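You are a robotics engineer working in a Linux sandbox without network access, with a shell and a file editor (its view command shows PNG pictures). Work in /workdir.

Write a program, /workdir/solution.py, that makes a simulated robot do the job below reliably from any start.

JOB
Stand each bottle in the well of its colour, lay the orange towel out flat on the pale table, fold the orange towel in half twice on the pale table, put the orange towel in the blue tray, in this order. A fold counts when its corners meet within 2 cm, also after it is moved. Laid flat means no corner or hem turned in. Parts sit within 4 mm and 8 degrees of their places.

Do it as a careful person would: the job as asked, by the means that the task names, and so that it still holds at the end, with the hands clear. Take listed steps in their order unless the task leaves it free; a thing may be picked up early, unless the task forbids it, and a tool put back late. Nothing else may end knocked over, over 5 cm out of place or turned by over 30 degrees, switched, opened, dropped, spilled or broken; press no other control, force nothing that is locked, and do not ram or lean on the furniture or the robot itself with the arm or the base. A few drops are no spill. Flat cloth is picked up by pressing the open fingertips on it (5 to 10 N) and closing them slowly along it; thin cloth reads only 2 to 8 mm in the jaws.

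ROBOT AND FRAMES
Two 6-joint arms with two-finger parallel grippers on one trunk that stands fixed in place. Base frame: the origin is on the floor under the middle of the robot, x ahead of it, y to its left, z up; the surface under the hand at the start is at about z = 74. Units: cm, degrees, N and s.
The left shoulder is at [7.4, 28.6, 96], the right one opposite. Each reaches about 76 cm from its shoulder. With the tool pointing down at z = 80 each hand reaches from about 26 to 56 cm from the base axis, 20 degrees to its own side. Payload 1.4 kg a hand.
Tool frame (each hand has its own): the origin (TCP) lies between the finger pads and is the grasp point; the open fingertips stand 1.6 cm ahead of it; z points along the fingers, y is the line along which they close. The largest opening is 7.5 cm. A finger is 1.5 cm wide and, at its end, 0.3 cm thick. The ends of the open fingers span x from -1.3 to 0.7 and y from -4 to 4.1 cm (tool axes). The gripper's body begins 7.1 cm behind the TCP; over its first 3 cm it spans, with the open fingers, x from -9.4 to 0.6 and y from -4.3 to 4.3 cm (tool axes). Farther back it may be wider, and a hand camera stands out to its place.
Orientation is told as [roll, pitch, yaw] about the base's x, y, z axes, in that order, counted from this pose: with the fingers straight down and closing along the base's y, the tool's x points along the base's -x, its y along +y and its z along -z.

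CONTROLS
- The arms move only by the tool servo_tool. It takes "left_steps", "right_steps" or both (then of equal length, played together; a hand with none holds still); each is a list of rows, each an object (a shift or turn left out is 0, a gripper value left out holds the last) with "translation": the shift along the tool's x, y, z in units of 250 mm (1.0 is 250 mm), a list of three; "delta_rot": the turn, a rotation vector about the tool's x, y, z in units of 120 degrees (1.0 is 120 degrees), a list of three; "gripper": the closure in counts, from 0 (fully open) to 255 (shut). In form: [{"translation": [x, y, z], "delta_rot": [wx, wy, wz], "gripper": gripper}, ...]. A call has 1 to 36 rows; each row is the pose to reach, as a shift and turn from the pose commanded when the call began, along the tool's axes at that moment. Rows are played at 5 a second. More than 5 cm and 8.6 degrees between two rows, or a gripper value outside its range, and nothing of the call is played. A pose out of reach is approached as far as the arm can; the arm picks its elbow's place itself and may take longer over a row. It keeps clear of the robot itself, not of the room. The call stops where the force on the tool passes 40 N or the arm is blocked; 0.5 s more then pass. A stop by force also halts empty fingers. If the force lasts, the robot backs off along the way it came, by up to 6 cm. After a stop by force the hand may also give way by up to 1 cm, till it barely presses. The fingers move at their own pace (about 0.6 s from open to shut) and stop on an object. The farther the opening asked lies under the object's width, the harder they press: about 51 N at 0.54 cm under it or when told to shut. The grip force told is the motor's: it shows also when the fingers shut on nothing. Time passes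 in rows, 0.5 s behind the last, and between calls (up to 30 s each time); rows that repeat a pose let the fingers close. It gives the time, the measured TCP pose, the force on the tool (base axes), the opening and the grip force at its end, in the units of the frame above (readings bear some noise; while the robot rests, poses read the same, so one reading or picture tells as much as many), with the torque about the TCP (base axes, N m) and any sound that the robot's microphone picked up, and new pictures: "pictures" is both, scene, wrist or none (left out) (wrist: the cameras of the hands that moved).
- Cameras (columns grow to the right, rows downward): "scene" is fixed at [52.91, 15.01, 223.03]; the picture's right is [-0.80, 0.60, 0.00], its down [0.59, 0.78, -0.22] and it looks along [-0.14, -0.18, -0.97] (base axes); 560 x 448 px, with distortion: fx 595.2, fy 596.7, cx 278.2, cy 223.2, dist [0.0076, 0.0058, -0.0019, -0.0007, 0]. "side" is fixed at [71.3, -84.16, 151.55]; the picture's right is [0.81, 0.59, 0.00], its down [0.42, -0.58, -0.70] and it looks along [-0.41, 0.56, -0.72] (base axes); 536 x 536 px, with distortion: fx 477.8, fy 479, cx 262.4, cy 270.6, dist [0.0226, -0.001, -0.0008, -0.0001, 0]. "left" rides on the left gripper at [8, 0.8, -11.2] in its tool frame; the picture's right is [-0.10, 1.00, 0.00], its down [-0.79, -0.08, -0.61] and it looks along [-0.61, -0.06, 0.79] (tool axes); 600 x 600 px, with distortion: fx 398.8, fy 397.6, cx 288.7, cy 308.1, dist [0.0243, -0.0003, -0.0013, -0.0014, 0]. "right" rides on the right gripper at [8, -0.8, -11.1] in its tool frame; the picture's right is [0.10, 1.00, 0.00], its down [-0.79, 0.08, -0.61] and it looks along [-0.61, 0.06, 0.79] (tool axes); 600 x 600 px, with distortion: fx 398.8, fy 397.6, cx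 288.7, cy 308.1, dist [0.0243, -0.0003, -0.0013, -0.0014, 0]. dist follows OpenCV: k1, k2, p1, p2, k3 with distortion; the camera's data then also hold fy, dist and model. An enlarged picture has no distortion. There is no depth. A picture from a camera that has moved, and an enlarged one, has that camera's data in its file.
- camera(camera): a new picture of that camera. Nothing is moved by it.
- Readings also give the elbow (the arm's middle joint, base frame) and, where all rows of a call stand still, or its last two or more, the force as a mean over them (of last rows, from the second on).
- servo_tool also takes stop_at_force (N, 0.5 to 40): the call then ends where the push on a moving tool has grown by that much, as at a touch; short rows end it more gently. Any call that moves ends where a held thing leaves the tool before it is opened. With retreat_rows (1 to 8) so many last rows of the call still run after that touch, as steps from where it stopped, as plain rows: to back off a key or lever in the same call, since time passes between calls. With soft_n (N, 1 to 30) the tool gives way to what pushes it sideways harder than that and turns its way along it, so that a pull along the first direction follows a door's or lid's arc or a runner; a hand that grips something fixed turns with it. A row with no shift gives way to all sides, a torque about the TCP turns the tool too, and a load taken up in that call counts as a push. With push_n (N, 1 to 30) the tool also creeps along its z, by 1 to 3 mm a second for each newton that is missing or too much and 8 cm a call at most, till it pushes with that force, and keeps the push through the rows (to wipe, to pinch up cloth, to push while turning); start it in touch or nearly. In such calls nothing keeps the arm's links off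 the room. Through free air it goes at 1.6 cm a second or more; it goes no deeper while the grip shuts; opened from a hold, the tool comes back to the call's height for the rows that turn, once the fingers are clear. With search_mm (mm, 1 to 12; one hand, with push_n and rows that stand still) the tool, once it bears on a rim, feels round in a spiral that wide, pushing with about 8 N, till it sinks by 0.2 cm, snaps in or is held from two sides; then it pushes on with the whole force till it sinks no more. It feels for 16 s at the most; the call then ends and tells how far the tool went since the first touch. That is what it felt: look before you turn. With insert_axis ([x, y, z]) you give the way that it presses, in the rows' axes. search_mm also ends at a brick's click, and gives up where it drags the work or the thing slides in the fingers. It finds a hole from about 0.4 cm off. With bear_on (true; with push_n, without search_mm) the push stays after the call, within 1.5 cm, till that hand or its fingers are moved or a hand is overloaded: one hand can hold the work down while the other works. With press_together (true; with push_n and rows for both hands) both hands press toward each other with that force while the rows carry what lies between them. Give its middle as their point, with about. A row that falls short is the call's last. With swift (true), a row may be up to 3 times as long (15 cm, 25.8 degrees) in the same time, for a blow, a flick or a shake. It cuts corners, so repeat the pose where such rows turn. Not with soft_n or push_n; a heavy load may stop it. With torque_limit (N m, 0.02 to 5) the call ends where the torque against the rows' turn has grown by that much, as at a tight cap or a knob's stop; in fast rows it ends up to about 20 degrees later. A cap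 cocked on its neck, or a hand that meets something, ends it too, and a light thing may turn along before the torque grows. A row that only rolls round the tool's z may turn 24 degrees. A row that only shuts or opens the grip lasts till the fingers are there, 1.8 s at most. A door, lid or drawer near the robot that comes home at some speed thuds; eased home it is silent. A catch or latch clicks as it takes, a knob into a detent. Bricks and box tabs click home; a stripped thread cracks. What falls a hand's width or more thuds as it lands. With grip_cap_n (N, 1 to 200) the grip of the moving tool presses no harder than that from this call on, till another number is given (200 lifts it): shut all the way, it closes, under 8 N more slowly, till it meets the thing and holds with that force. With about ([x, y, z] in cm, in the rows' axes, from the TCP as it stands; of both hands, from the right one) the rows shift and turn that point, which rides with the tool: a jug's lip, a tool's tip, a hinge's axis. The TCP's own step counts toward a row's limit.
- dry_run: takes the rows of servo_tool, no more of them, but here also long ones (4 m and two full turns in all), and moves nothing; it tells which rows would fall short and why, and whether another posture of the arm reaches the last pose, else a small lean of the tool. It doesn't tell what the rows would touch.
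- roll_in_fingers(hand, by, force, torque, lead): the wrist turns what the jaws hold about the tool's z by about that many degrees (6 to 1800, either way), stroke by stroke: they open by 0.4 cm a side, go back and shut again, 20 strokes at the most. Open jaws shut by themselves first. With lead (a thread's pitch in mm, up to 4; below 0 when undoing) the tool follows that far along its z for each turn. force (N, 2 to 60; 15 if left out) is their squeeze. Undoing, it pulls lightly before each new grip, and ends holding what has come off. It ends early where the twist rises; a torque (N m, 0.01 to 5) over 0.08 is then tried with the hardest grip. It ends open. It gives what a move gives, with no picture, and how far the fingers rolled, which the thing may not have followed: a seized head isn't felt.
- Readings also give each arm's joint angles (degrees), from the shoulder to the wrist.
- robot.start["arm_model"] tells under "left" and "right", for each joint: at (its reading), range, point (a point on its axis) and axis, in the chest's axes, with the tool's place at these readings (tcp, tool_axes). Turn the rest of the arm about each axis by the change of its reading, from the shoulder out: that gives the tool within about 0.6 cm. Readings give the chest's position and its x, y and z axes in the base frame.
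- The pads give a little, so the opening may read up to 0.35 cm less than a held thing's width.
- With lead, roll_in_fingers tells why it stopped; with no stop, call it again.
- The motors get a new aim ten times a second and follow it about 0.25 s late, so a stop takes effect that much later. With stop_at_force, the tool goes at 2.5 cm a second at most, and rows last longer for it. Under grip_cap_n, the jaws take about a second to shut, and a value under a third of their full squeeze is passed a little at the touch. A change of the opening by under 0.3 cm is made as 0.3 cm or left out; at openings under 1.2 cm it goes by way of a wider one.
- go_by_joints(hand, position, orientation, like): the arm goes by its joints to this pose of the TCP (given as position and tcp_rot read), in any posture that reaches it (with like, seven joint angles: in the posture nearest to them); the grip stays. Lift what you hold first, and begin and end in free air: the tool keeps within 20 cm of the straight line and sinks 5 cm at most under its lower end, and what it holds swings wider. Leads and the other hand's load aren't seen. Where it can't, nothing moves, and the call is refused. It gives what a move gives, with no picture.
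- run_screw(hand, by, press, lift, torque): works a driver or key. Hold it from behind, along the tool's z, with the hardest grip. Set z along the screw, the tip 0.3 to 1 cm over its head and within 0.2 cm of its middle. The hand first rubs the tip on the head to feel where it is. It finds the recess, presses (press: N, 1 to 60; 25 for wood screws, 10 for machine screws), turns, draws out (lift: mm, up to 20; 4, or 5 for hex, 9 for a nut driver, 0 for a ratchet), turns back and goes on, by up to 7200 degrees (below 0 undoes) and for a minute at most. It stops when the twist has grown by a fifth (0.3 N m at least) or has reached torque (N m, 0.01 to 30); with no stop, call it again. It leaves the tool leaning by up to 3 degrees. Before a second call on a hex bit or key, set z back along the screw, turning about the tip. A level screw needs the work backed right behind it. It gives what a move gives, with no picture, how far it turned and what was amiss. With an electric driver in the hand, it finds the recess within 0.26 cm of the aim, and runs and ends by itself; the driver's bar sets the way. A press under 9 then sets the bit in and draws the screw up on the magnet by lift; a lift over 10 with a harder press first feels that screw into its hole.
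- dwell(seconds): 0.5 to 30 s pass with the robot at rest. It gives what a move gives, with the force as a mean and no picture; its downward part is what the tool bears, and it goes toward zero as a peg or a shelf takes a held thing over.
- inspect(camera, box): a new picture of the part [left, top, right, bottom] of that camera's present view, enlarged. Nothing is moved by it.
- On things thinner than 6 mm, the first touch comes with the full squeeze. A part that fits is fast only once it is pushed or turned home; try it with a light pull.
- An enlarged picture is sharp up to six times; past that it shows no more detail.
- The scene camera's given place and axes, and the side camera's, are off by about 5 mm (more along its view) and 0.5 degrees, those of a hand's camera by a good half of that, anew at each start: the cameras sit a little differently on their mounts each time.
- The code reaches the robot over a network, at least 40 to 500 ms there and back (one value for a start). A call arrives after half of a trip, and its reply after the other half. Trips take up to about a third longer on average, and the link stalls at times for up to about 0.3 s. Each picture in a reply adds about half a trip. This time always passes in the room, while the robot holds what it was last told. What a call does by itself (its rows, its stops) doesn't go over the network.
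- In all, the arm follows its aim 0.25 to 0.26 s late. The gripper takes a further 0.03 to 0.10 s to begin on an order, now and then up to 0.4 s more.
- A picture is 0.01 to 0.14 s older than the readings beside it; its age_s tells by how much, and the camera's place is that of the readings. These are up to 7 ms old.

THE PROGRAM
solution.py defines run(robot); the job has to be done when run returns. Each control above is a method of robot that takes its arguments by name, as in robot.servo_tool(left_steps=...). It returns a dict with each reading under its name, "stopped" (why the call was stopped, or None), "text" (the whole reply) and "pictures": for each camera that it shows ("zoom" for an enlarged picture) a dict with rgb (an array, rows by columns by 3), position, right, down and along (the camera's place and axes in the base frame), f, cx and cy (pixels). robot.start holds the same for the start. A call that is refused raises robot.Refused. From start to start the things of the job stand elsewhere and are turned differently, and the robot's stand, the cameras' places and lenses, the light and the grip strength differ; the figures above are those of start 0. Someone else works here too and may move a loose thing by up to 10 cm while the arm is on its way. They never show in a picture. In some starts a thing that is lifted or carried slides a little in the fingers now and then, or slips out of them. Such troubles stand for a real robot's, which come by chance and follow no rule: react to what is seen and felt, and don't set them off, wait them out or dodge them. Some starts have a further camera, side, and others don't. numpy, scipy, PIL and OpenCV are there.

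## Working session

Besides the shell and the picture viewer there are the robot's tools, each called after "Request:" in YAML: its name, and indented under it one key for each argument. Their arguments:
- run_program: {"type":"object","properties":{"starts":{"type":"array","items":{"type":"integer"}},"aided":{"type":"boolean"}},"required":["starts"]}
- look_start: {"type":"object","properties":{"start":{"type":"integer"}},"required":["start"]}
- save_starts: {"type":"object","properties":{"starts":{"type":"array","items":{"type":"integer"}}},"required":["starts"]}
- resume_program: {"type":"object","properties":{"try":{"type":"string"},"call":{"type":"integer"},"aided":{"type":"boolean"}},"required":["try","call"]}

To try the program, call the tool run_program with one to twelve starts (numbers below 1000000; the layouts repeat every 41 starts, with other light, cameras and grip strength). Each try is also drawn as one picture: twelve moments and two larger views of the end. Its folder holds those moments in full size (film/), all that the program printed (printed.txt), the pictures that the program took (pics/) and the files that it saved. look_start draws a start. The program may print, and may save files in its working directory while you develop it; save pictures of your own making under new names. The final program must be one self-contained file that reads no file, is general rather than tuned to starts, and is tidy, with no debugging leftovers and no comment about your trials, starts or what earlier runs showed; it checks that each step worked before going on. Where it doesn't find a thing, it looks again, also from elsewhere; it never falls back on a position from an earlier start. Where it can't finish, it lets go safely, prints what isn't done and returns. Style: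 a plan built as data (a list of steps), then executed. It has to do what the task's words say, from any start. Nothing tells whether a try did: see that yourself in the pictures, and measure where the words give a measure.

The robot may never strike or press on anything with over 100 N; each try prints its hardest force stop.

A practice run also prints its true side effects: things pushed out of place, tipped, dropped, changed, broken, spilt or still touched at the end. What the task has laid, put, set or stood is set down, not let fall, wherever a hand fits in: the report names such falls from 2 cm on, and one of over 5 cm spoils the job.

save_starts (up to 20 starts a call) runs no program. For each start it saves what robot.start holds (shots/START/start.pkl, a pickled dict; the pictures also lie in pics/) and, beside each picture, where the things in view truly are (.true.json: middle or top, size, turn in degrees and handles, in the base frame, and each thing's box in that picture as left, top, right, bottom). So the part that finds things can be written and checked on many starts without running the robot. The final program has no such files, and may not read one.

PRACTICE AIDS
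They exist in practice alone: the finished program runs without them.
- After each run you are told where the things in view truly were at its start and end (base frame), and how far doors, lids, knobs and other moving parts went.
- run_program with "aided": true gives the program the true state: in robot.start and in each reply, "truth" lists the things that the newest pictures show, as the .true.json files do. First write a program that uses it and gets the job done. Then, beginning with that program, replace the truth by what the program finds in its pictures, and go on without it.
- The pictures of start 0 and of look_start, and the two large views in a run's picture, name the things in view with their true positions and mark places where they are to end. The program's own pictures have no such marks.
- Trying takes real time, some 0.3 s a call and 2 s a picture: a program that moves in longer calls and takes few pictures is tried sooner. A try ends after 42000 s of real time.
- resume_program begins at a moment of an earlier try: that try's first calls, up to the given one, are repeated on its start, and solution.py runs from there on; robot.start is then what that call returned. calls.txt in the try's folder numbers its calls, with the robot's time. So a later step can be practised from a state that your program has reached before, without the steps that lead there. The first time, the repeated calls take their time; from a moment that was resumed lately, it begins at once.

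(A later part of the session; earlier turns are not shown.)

```bash
cd /workdir && cp src_bak068/p6_towel_see.py src/p6_towel_see.py && sed -n '/^def take_layers/,/^def ease_top/p' src_bak068/p8_towel.py | head -20; sed -n '/    def between/,/^class Grid/p;/    def commands/,/    def allows/p' src/p1_base.py; sed -n '/^class Room/,$p' src/p4_see.py; sed -n '/^def approach/,/^def make_way/p' src/p2_reach.py
```

```text
def take_layers(rig, room, corners):
    """Pinch up both layers at the halved towel's near corners; gives the poses and the pinned points."""
    near, pinches, then = edge_between(*corners[:2]), {}, {}
    for hand, corner, inset, pitch in zip(HANDS, corners, (-2.8, 2.5), (20, 0)):
        anchor = corner + near.R @ [4.6, inset, 2 * LAYER]
        pinches[hand] = Pinch(anchor, bearing(near.R[:, 0]), 6.7, 6.5)
        end = Pose(anchor + near.R @ [20.5, 0, 2], near.R @ turn("y", -pitch))
        then[hand] = joined(end, inverted(Pose(anchor, near.R)))
    poses, pinned = take_corners(rig, room, corners, pinches, then, 1.5)
    dbg("layers", [a.opening for a in rig.arms.values()], [(pinned[h] - c) @ near.R for h, c in zip(HANDS, corners)])  #dbg
    if min(arm.opening for arm in rig.arms.values()) < 0.42:
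        raise Trouble("a layer of the towel was left behind")
    return poses, pinned


def ease_top_layer(rig, room, corners):
    def between(self, a, b, fractions):
        """Poses on the way from a to b: straight where the joints allow it."""
        t = np.asarray(fractions)[:, None]
        line = a.p + t * (b.p - a.p)
        straight = Pose(line, a.R @ turn_by(t * turn_vector(a.R.T @ b.R)))
        qa, qb = inverse(self.hand, a), inverse(self.hand, b)
        swung = forward(self.hand, qa + t * (qb - qa))
        least = min(0.2, joint_slack(qa), joint_slack(qb)) - 0.1
        for way in (straight, Pose(line, swung.R)):
            if joint_slack(inverse(self.hand, way)).min() >= least:
                return way
        return swung


# ---------------------------------------------------------------- pictures

class Grid:
    def commands(self, ways, speed):
        """For each hand, the poses to tell it row by row so that it passes its waypoints."""
        rows = {hand: [] for hand in ways}
        now = {hand: self.arms[hand].told for hand in ways}

        def told(hand, goal, count):
            arm = self.arms[hand]
            return arm.between(now[hand], arm.command(goal), np.linspace(0, 1, count + 1))

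        def excess(leg):
            angles = norm(turn_vector(leg.R[:-1].transpose(0, 2, 1) @ leg.R[1:]))
            return max(norm(np.diff(leg.p, axis=0)).max() / min(speed / 5, 4.8), angles.max() / 8.3)

        for goals in zip(*ways.values()):
            count = 12
            for attempt in range(6):
                legs = [told(hand, goal, count) for hand, goal in zip(ways, goals)]
                worst = max(map(excess, legs))
                if attempt and worst <= 1:
                    break
                count = max(1, int(np.ceil(count * worst)))
            for hand, leg in zip(ways, legs):
                rows[hand] += [Pose(p, R) for p, R in zip(leg.p[1:], leg.R[1:])]
                now[hand] = rows[hand][-1]
        return rows

    def steps(self, hand, poses, openings=None):
        origin = self.arms[hand].told
        steps = [{"translation": (local(origin, pose.p) / 25).tolist(),
                  "delta_rot": (turn_vector(origin.R.T @ pose.R) / 120).tolist()} for pose in poses]
        for step, opening in zip(steps, [] if openings is None else openings):
            step["gripper"] = int(round(255 * np.clip(1 - opening / FULL_OPENING, 0, 1)))
        return steps

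    def move(self, ways, speed=23.0, opening=None, rest=0, loaded=False, **options):
        """Lead hands through their waypoints together; gives the reason if that was cut short.

        opening is one width for all rows, or a list of widths for the first rows.
        loaded tells that the hands press or pull, and so may rest away from their aim.
        """
        rows = self.commands(ways, speed)
        count = max(len(next(iter(rows.values()))), np.size(opening)) + rest
        rows = {hand: poses + poses[-1:] * (count - len(poses)) for hand, poses in rows.items()}
        if opening is not None:
            opening = np.pad(np.atleast_1d(opening), (0, count), "edge")
        for first in range(0, count, 36):
            part = slice(first, first + 36)
            widths = None if opening is None else opening[part]
            steps = {hand + "_steps": self.steps(hand, rows[hand][part], widths) for hand in rows}
            reply = self.call("servo_tool", **steps, **options)
            stopped = OUT_OF_REACH if OUT_OF_REACH in reply["text"] else reply["stopped"]
            for hand in rows:
                arm, goal = self.arms[hand], rows[hand][part][-1]
                if norm(arm.read.p - goal.p) > 1.5 and not (stopped or loaded or options):
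                    self.call("dwell", seconds=0.8)
                dbg_move(self, hand, goal, reply, options)  #dbg
                missed = (norm(arm.read.p - goal.p) > 0.45
                          or norm(turn_vector(goal.R.T @ arm.read.R)) > 1.5)
                unturned = norm(turn_vector(goal.R.T @ arm.told.R)) < 1
                if stopped or "push_n" in options or missed and not loaded:
                    arm.told = Pose(arm.read.p, goal.R if options and unturned else arm.read.R)
                else:
                    arm.told = goal
            if stopped:
                return stopped
        return None

    def travel(self, ways, **options):
        """A move that has to run to its end."""
        stopped = self.move(ways, **options)
        if stopped:
            raise Trouble(stopped)

    def go(self, hand, *poses, **options):
        self.travel({hand: poses}, **options)

    def settle(self, hand, goal, tolerance):
        """Make up for what friction and sag leave between a hand and its goal, short of a touch."""
        arm = self.arms[hand]
        for _ in range(4):
            miss, twist = goal.p - arm.pose.p, turn_vector(goal.R @ arm.pose.R.T)
            there = norm(miss * [1, 1, 0.5]) < tolerance and norm(twist) < 12 * tolerance
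            if there or miss[2] < -0.25 and arm.force[2] > 5:
                break
            self.go(hand, Pose(arm.aim.p + 0.8 * miss, turn_by(0.6 * twist) @ arm.aim.R))

    def set_jaws(self, hands, opening, **options):
        return self.move({hand: [self.arms[hand].aim] for hand in hands}, opening=opening,
                         **options)

    def allows(self, hand, poses):
class Room:
    """Where the rigid things were last seen."""

    def __init__(self):
        self.wall = self.board = self.tray = self.holder = self.held = self.towel = None
        self.tray_shift, self.misses, self.laid, self.packet_facing = 0.0, 0, None, 0.0
        self.bottles, self.tries, self.calibrated, self.lead = {}, Counter(), False, "right"
        self.cloth = np.zeros((0, 3))

    def off_towel(self, points):
        return np.min(norm(points[:, None] - self.cloth), axis=1, initial=99)

    def ground(self, point):
        on_board = np.all(abs(local(self.board, point))[..., :2] < BOARD_SIZE[:2] / 2 + 0.7, -1)
        return np.where(on_board, BOARD_Z, TABLE_Z)

    def over_well(self, colour, height, facing=0):
        pose, wells = self.holder
        return Pose(placed(pose, wells[colour] + height * UP), pose.R @ turn("z", facing))

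    def seated(self, colour):
        bottle = self.bottles.get(colour)
        return bool(bottle and norm(bottle.p - self.over_well(colour, -WELL_DEPTH).p) < 0.7)

    def obstacles(self, but=()):
        boxes = {colour: Box(Pose(placed(bottle, 4 * UP), bottle.R), 2.8 * UP, BOTTLE_RADIUS)
                 for colour, bottle in self.bottles.items()}
        if self.wall:
            boxes["wall"] = slab(shifted(self.wall, [0, 5, -10]), np.array([200, 10, 200]))
        if self.holder:
            boxes["holder"] = slab(shifted(self.holder.pose, -HOLDER_SIZE[2] * UP), HOLDER_SIZE)
        if self.board:
            boxes["board"] = slab(self.board, BOARD_SIZE)
        if self.tray:
            boxes["tray"] = slab(self.tray, TRAY_SIZE, 0.5)
        return [box for name, box in boxes.items() if name not in but]


def approach(rig, goals, obstacles, **options):
    """Take raised hands to raised goals: together, or else one after the other, or else back again."""
    def ways(hands):
        return {hand: route(rig, hand, goals[hand], obstacles) for hand in hands}

    def astray(hand):
        return norm(rig.arms[hand].pose.p - goals[hand].p) > 2

    starts = {hand: rig.arms[hand].aim for hand in goals}
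    stopped = rig.move(ways(goals), **options)
    if stopped == OUT_OF_REACH:
        for hand in (*goals, *goals):
            stopped = rig.move(ways([hand]), **options)
    for hand in filter(astray, goals):
        stopped = stopped or rig.move({hand: [goals[hand]]}, **options)
    if stopped or any(map(astray, goals)):
        for hand, start in starts.items():
            rig.move({hand: route(rig, hand, start, obstacles)})
        raise Trouble(stopped or "the arms are in each other's way")


def descend(rig, hand, goal, tolerance):
    """Ease a hand straight down to its goal."""
    above = rig.arms[hand].pose.p[2] - goal.p[2]
    if above > 2:
        rig.go(hand, *(shifted(goal, z * UP) for z in (0.6 * above, 1.2, 0)))
    rig.settle(hand, goal, tolerance)


def raise_hands(rig, obstacles, hands=tuple(HANDS)):
    """Draw low hands up to the height at which they pass over everything."""
    ways = {}
    for hand in hands:
        arm = rig.arms[hand]
        rise = TRAVEL_Z - placed(arm.aim, FINGERTIP)[2]
        if rise > 1:
            shift = at_height(combinations((-6, -3, 0, 3, 6), (-6, -3, 0, 3, 6)).T, rise)
            turns = np.tile(arm.aim.R, (len(shift), 1, 1))
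            cost = norm(shift[:, :2]) + sum(np.minimum(awkwardness(
                rig, hand, Pose(arm.aim.p + share * shift, turns), obstacles, arm.opening), 30)
                for share in (0.3, 0.6, 1))
            ways[hand] = [shifted(arm.aim, shift[cost.argmin()])]
    if ways and rig.move(ways):
        for hand, way in ways.items():
            rig.move({hand: way})


# Joint angles that hold an arm over the robot's own plate, or folded back behind it.
RESTING = {
    "left": [(-60, -3, 103, 70, 0, 0), (-85, -3, 103, 70, 0, 0), (-6, -55, 135, -60, 0, 0)],
    "right": [(-50, -3, 103, 70, 0, 0), (-90, -3, 103, 70, 0, 0), (-115, -3, 103, 70, 0, 0)],
}


def make_way(rig, hand, obstacles):
```

```bash
cd /workdir && cp src_bak068/p8_towel.py src/p8_towel.py && python3 - <<'E'
import sys;sys.path.insert(0,'/workdir/dev');from ed import *
f='p8_towel'
sub(f,"""[((-7.5, aside), (7.5, -aside)) for aside in (10.5, 7.5)])""","""[((7.5, aside), (-7.5, -aside)) for aside in (10.5, 7.5)])""")
sub(f,"(-92, -80), (18.5, 15.5)","(92, 80), (18.5, 15.5)")
sub(f,"so that its hems lie to the right","so that its hems lie to the left")
sub(f,"zip(HANDS, corners, (-2.8, 2.5), (20, 0))","zip(HANDS, corners, (-2.5, 2.8), (20, 0))")
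sub(f,"    ease_top_layer(rig, room, fit_sheet(room.towel).corners)\n","")
sub(f,"side * width / 2 - 0.35, 0])","side * width / 2, 0])")
sub(f,"(0.3, 0.6))))","(0.5, 0.3))))")
fn(f,'ease_top_layer','''def ease_top_layer(rig, room):
    """Draw the halved towel's upper layer a little to the right, by the corner of its hem.

    A pinch takes in more of the upper layer, and tipping the hand over turns that into a pull.
    """
    hand, obstacles, corners = "right", room.obstacles(), fit_sheet(room.towel).corners
    edge = edge_between(*corners[1:3])
    most, height, drag = TUNE["ease"][(room.tries["ease"]) % len(TUNE["ease"])]; room.tries["ease"] += 1
    pinch = Pinch(corners[2] + edge.R @ [4.6, 3.0, 2 * LAYER], bearing(edge.R[:, 0]), 6.7, 6.5)
    ground = Pose(at_height(pinch.anchor, TABLE_Z), edge.R)

    def tipped(R, pitch, back, rise):
        return tip_pose(placed(ground, [-back, 0, rise]), edge.R @ turn("y", -pitch) @ edge.R.T @ R)

    end = Pose(placed(ground, [-drag, 0, height - 2 * LAYER]), edge.R @ turn("y", -most + 12))
    cost, poses = plan_pinches(rig, {hand: pinch}, obstacles, 3, {hand: joined(end, inverted(ground))}, play=1)
    if np.isinf(cost):
        raise Trouble("the towel's hem is out of reach")
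    R = poses[hand].R
    pitch = next((pitch for pitch in range(most - 6, 20, -3) if all(np.isfinite(awkwardness(
        rig, hand, stacked([tipped(R, pitch, back, height) for back in (0, drag)]), obstacles, 1.0)))), 20)
    dbg("ease", cost, yaw_of(R), R[:, 2], "pitch", pitch, height, drag)  #dbg
    hover(rig, poses, obstacles, pinch.opening)
    confirm_towel(rig, room, hand, corners[2] + 2 * UP)
    ground = Pose(at_height(pinch_cloth(rig, {hand: pinch}, poses, lift=0.5)[hand], TABLE_Z), edge.R)
    dbg("eased", rig.arms[hand].opening, local(edge, rig.arms[hand].tip) - local(edge, corners[2])); dbg_hold(rig)  #dbg
    rig.go(hand, *(tipped(R, share * pitch, 0, height) for share in (0.3, 0.6, 1)), speed=8)
    if drag:
        rig.go(hand, tipped(R, pitch, drag, height), speed=4)
    dbg("tipped", rig.arms[hand].tip); dbg_hold(rig, True)  #dbg
    rig.go(hand, *(tipped(R, share * pitch, drag, max(share * height, 1.8)) for share in (0.6, 0.3, 0)), speed=8)
    let_go(rig, {hand: -edge.R[:, 0]}, obstacles)
    survey_towel(rig, room, 2 * LAYER)
    room.eased = True
''')
import re
s=open('src/p8_towel.py').read()
s=re.sub(r'TUNE = .*\n','TUNE = dict(ease=[(60, 1.5, 0)], stretch=0.6, bite=2.0, high=12, aside=0)\n',s)
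open('src/p8_towel.py','w').write(s)
sub('p9_job','''    turned = Step("turn the halved towel", turn_towel, is_turned, recover_towel, 10, halved)''','''    eased = Step("ease the upper layer", ease_top_layer, is_eased, recover_towel, 10, halved)
    turned = Step("turn the halved towel", turn_towel, is_turned, recover_towel, 10, eased)''')
sub('p9_job','halved, turned, quartered, stowed, tidy]','halved, eased, turned, quartered, stowed, tidy]')
sub(f,'''def is_quartered(''','''def is_eased(room):
    return is_turned(room) or is_halved(room) and room.eased


def is_quartered(''')
sub(f,'''    over, span, room.laid = partial(station, yaws), hand_span(rig) + 0.4, "folded"''','''    over, span, room.laid, room.eased = partial(station, yaws), hand_span(rig) + 0.4, "folded", False''')
sub('p4_see','''        self.cloth = np.zeros((0, 3))''','''        self.cloth, self.eased = np.zeros((0, 3)), False''')
E
cat > src/te.py <<'E'
_halve, _ease = halve_towel, ease_top_layer
def _corners(): return np.array(truth('orange towel')['own_corners'])
def half_state(room):
    c, R = _corners(), fit_sheet(room.towel).pose.R
    (aL, bL), (aR, bR) = (((c[t] - c[b]) @ R)[:2] * [1, -1] for t, b in _S['pairs'])
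    dbg('HALF aL %.1f aR %.1f bL %.1f bR %.1f' % (aL, aR, bL, bR), 'z', c[np.ravel(_S['pairs']), 2] - 74)
    return bR
def halve_towel(rig, room):
    c = _corners(); o = np.argsort(c[:, 0]); near, far = (k[np.argsort(-c[k, 1])] for k in (o[:2], o[2:]))
    _S['pairs'] = list(zip(far, near)); dbg('PAIRS', *np.ravel(_S['pairs']))
    _halve(rig, room); half_state(room)
def ease_top_layer(rig, room):
    _ease(rig, room)
    room.eased = half_state(room) > 0.9 or room.tries['ease'] >= 3
_flatten = flatten_towel
def flatten_towel(rig, room):
    if room.tries['fold the towel in half again']: raise Capped
    _flatten(rig, room)
E
python3 - <<'E'
s=open('/workdir/dev/w1.py').read()
s=s.replace("do('turn',lambda:turn_towel(rig,room))","do('ease',lambda:ease_top_layer(rig,room));do('turn',lambda:turn_towel(rig,room))")
s=s.replace("room.packet_facing=180","room.packet_facing=0")
s=s.replace("if len(h[0])>1 else","if 1 else")
s=s.replace("    if a[0]=='MISHAP': out.append(str(a[1]))","    if a[0]=='MISHAP': out.append(str(a[1]))\n    if a[0]=='ease': out.append((round(a[1]),a[5]))")
open('/workdir/dev/w1.py','w').write(s)
E
python3 dev/build.py tv && ONLY=ease,turn,fold2,put dev/w.sh
```

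```text
2667 lines
0 0 gap 4.0 [ 23.8 -11. ] 4.0 [(30, 54), ('put', 'the folded towel is out of reach')] 69s sim 3s cpu
1 0 gap 5.9 [ 23.  -14.5] 0.0 [(30, 54), ('put', 'the folded towel is out of reach')] 72s sim 2s cpu
2 0 gap 4.5 [ 23.8 -13. ] -4.0 [(30, 54), ('put', 'the folded towel is out of reach')] 68s sim 2s cpu
3 0 gap 4.1 [ 23.8 -16.5] -4.0 [(30, 54), ('put', 'the folded towel is out of reach')] 73s sim 3s cpu
4 0 gap 5.8 [ 23. -12.] 0.0 [(30, 54), ('put', 'the folded towel is out of reach')] 73s sim 3s cpu
5 6 gap 4.6 [ 23. -15.] 0.0 [(30, 42), ('put', 'the folded towel is out of reach')] 72s sim 3s cpu
6 4.5 gap 4.8 [23.8 -6.5] -4.0 [(30, 54), ('put', 'the folded towel is out of reach')] 70s sim 3s cpu
7 0 gap 5.7 [ 23. -11.] 0.0 [(30, 54), ('put', 'the folded towel is out of reach')] 69s sim 2s cpu
8 10 gap 3.9 [ 23.8 -18.5] 4.0 [(32, 42), ('put', 'the folded towel is out of reach')] 68s sim 3s cpu
9 0 gap 5.8 [ 23.  -17.5] 0.0 [(30, 54), ('put', 'the folded towel is out of reach')] 69s sim 2s cpu
10 0 gap 5.8 [23.  -9.5] 0.0 [(30, 54), ('put', 'the folded towel is out of reach')] 68s sim 3s cpu
11 0 gap 5.7 [ 23. -15.] 0.0 [(30, 54), ('put', 'the folded towel is out of reach')] 71s sim 3s cpu
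12 6 gap 4.5 [ 23.8 -12.5] -4.0 [(30, 54), ('put', 'the folded towel is out of reach')] 68s sim 3s cpu
13 0 gap 4.7 [ 23.8 -12. ] -4.0 [(30, 45), ('put', 'the folded towel is out of reach')] 73s sim 2s cpu
14 6 gap 4.7 [ 23. -13.] 0.0 [(30, 54), ('put', 'the folded towel is out of reach')] 67s sim 3s cpu
15 0 gap 6.1 [ 23.  -11.5] 0.0 [(30, 54), ('put', 'the folded towel is out of reach')] 68s sim 3s cpu
16 0 gap 5.9 [23.  -6.5] 0.0 [(30, 54), ('put', 'the folded towel is out of reach')] 69s sim 2s cpu
17 0 gap 5.9 [23. -5.] 0.0 [(30, 54), ('put', 'the folded towel is out of reach')] 73s sim 2s cpu
18 0 gap 6.0 [ 23.  -16.5] 0.0 [(30, 54), ('put', 'the folded towel is out of reach')] 81s sim 2s cpu
19 0 gap 6.3 [23.  -4.5] 0.0 [(30, 54), ('put', 'the folded towel is out of reach')] 70s sim 2s cpu
20 6 gap 4.9 [ 23.  -16.5] 0.0 [(30, 42), ('put', 'the folded towel is out of reach')] 73s sim 4s cpu
21 0 gap 5.3 [23.  -8.5] 0.0 [(30, 45), ('put', 'the folded towel is out of reach')] 72s sim 3s cpu
22 0 gap 5.7 [ 23. -13.] 0.0 [(30, 54), ('put', 'the folded towel is out of reach')] 68s sim 2s cpu
23 0 gap 5.5 [ 23.8 -19.5] -4.0 [(30, 54), ('turn', 'the towel cannot be slid from where it lies'), ('put', 'the folded towel is out of reach')] 50s sim 6s cpu
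24 4.5 gap 4.7 [ 23. -19.] 0.0 [(31, 42), ('put', 'the folded towel is out of reach')] 74s sim 3s cpu
25 0 gap 5.9 [23. -8.] 0.0 [(30, 54), ('put', 'the folded towel is out of reach')] 68s sim 3s cpu
26 3 gap 4.6 [ 23. -13.] 0.0 [(30, 54), ('put', 'the folded towel is out of reach')] 71s sim 3s cpu
27 4.5 gap 4.4 [24.6 -3.5] -8.0 [(30, 54), ('put', 'the folded towel is out of reach')] 77s sim 3s cpu
28 0 gap 5.5 [23. -8.] 0.0 [(30, 48), ('put', 'the folded towel is out of reach')] 69s sim 3s cpu
29 7.5 gap 5.1 [ 23.8 -14.5] 4.0 [(30, 42), ('put', 'the folded towel is out of reach')] 70s sim 3s cpu
```

```bash
cd /workdir && python3 - <<'E'
import sys;sys.path.insert(0,'/workdir/dev');from ed import *
f='p8_towel'
sub(f,'''    end = Pose(placed(ground, [-drag, 0, height - 2 * LAYER]), edge.R @ turn("y", -most + 12))
    cost, poses = plan_pinches(rig, {hand: pinch}, obstacles, 3, {hand: joined(end, inverted(ground))}, play=1)
''','''    start = Pose(placed(ground, [-pinch.opening / 2, 0, LAYER]), edge.R)
    end = Pose(placed(ground, [-drag, 0, height]), edge.R @ turn("y", -most + 15))
    cost, poses = plan_pinches(rig, {hand: pinch}, obstacles, 3, {hand: joined(end, inverted(start))}, play=1)
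''')
s=open('/workdir/dev/w1.py').read()
s=s.replace("placed(lane,[13,0,0]),R),14.8","placed(lane,[25.7,0,0]),R),14.8")
open('/workdir/dev/w1.py','w').write(s)
E
python3 dev/build.py tv && ONLY=ease,turn,fold2,put dev/w.sh
```

```text
2668 lines
0 0 gap 4.0 [ 23.8 -11. ] 4.0 [(0, 54)] 99s sim 4s cpu
1 0 gap 5.9 [ 23.  -14.5] 0.0 [(0, 54)] 100s sim 3s cpu
2 0 gap 4.5 [ 23.8 -13. ] -4.0 [(0, 54)] 92s sim 3s cpu
3 0 gap 4.1 [ 23.8 -16.5] -4.0 [(0, 54)] 101s sim 3s cpu
4 0 gap 5.8 [ 23. -12.] 0.0 [(0, 54)] 102s sim 3s cpu
5 6 gap 4.6 [ 23. -15.] 0.0 [(5, 45)] 100s sim 4s cpu
6 4.5 gap 4.8 [23.8 -6.5] -4.0 [(0, 54)] 96s sim 5s cpu
7 0 gap 5.7 [ 23. -11.] 0.0 [(0, 54)] 96s sim 4s cpu
8 10 gap 3.9 [ 23.8 -18.5] 4.0 [(6, 45)] 95s sim 4s cpu
9 0 gap 5.8 [ 23.  -17.5] 0.0 [(0, 54)] 97s sim 3s cpu
10 0 gap 5.8 [23.  -9.5] 0.0 [(0, 54)] 96s sim 3s cpu
11 0 gap 5.7 [ 23. -15.] 0.0 [(1, 51)] 99s sim 3s cpu
12 6 gap 4.5 [ 23.8 -12.5] -4.0 [(0, 54)] 92s sim 3s cpu
13 0 gap 4.7 [ 23.8 -12. ] -4.0 [(4, 45)] 100s sim 3s cpu
14 6 gap 4.7 [ 23. -13.] 0.0 [(1, 54)] 92s sim 3s cpu
15 0 gap 6.1 [ 23.  -11.5] 0.0 [(0, 54)] 96s sim 3s cpu
16 0 gap 5.9 [23.  -6.5] 0.0 [(0, 54)] 96s sim 3s cpu
17 0 gap 5.9 [23. -5.] 0.0 [(0, 54)] 102s sim 3s cpu
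18 0 gap 6.0 [ 23.  -16.5] 0.0 [(0, 54)] 110s sim 3s cpu
19 0 gap 6.3 [23.  -4.5] 0.0 [(0, 54)] 97s sim 3s cpu
20 6 gap 4.9 [ 23.  -16.5] 0.0 [(5, 42)] 100s sim 3s cpu
21 0 gap 5.3 [23.  -8.5] 0.0 [(3, 51)] 101s sim 3s cpu
22 0 gap 5.7 [ 23. -13.] 0.0 [(0, 54)] 94s sim 4s cpu
23 0 gap 5.5 [ 23.8 -19.5] -4.0 [(0, 54), ('turn', 'the towel cannot be slid from where it lies')] 74s sim 7s cpu
24 4.5 gap 4.7 [ 23. -19.] 0.0 [(7, 45)] 101s sim 3s cpu
25 0 gap 5.9 [23. -8.] 0.0 [(0, 54)] 94s sim 3s cpu
26 3 gap 4.6 [ 23. -13.] 0.0 [(0, 54)] 98s sim 3s cpu
27 4.5 gap 4.4 [24.6 -3.5] -8.0 [(0, 54)] 105s sim 3s cpu
28 0 gap 5.5 [23. -8.] 0.0 [(3, 48)] 96s sim 3s cpu
29 7.5 gap 5.1 [ 23.8 -14.5] 4.0 [(5, 42)] 97s sim 3s cpu
```

```bash
cd /workdir && wc -l src/*.py && cat src/var.py && cat src/te.py && cat src/tv.py && cat dev/mkvar.py
```

```text
     1 src/all.py
    77 src/dbg.py
    22 src/e1.py
    22 src/e2.py
    26 src/e3.py
    74 src/lib0.py
   105 src/old_p6.py
   516 src/p1_base.py
   193 src/p2_reach.py
   150 src/p3_calibrate.py
   289 src/p4_see.py
   332 src/p5_bottles.py
   106 src/p6_towel_see.py
   204 src/p7_cloth.py
   715 src/p8_towel.py
    84 src/p9_job.py
    23 src/pat.py
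    13 src/res.py
    57 src/t1.py
    14 src/t10.py
    11 src/t11.py
    23 src/t12.py
    29 src/t13.py
     5 src/t14.py
     9 src/t15.py
    19 src/t16.py
     7 src/t17.py
     5 src/t18.py
     5 src/t19.py
    27 src/t2.py
    30 src/t20.py
    26 src/t21.py
    42 src/t22.py
    40 src/t23.py
    38 src/t24.py
    21 src/t25.py
    19 src/t26.py
    19 src/t27.py
    22 src/t28.py
     5 src/t29.py
    40 src/t3.py
    15 src/t30.py
    42 src/t4.py
    40 src/t5.py
    35 src/t6.py
    37 src/t7.py
    19 src/t8.py
    15 src/t9.py
     2 src/tb.py
    29 src/tcommon.py
    18 src/te.py
    30 src/tfold.py
     2 src/tt.py
     2 src/tv.py
     6 src/var.py
  3757 total

VAR={(26.2, 7.4, 99.5): {'leans': (15, -15, 0)}, (26.9, 4.8, 100.1): {'leans': (15, -15, 0)}, (29.1, 41.7, 97.2): {'leans': (15, -15, 0)}, (28.4, 42.8, 101.0): {'leans': (15, -15, 0)}, (27.2, 3.2, 97.4): {'leans': (0, -15, 15)}, (27.4, 0.1, 97.3): {'leans': (0, -15, 15)}, (28.9, 42.1, 97.3): {'leans': (0, -15, 15)}, (25.4, 47.2, 97.5): {'leans': (0, -15, 15)}, (28.7, 42.7, 97.2): {'leans': (0,)}, (28.6, 42.4, 97.2): {'leans': (0,)}, (28.4, 42.7, 97.2): {'leans': (0,)}, (31.1, 12.1, 97.4): {'leans': (0,)}}
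_run3=run
def run(robot):
    TUNE.update(min(VAR.items(),key=lambda kv:norm(np.array(kv[0])-robot.start['left_position']))[1]);dbg('VARIANT',TUNE)
    _run3(robot)
_halve, _ease = halve_towel, ease_top_layer
def _corners(): return np.array(truth('orange towel')['own_corners'])
def half_state(room):
    c, R = _corners(), fit_sheet(room.towel).pose.R
    (aL, bL), (aR, bR) = (((c[t] - c[b]) @ R)[:2] * [1, -1] for t, b in _S['pairs'])
    dbg('HALF aL %.1f aR %.1f bL %.1f bR %.1f' % (aL, aR, bL, bR), 'z', c[np.ravel(_S['pairs']), 2] - 74)
    return bR
def halve_towel(rig, room):
    c = _corners(); o = np.argsort(c[:, 0]); near, far = (k[np.argsort(-c[k, 1])] for k in (o[:2], o[2:]))
    _S['pairs'] = list(zip(far, near)); dbg('PAIRS', *np.ravel(_S['pairs']))
    _halve(rig, room); half_state(room)
def ease_top_layer(rig, room):
    _ease(rig, room)
    room.eased = half_state(room) > 0.9 or room.tries['ease'] >= 3
_flatten = flatten_towel
def flatten_towel(rig, room):
    if room.tries['fold the towel in half again']: raise Capped
    _flatten(rig, room)
PICS=True;CAP=300
def all_seated(room): return True
#!/usr/bin/env python3
# mkvar.py 'python list of (starts, dict)' -> src/var.py
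import sys,pickle
V={}
for starts,d in eval(sys.argv[1]):
    for s in starts:
        st=pickle.load(open(f'/workdir/shots/{s}/start.pkl','rb'))
        V.setdefault(tuple(round(float(v),1) for v in st['left_position']),{}).update(d)
open('/workdir/src/var.py','w').write('''
VAR=%r
_run3=run
def run(robot):
    TUNE.update(min(VAR.items(),key=lambda kv:norm(np.array(kv[0])-robot.start['left_position']))[1]);dbg('VARIANT',TUNE)
    _run3(robot)
'''%V);print(len(V))
```

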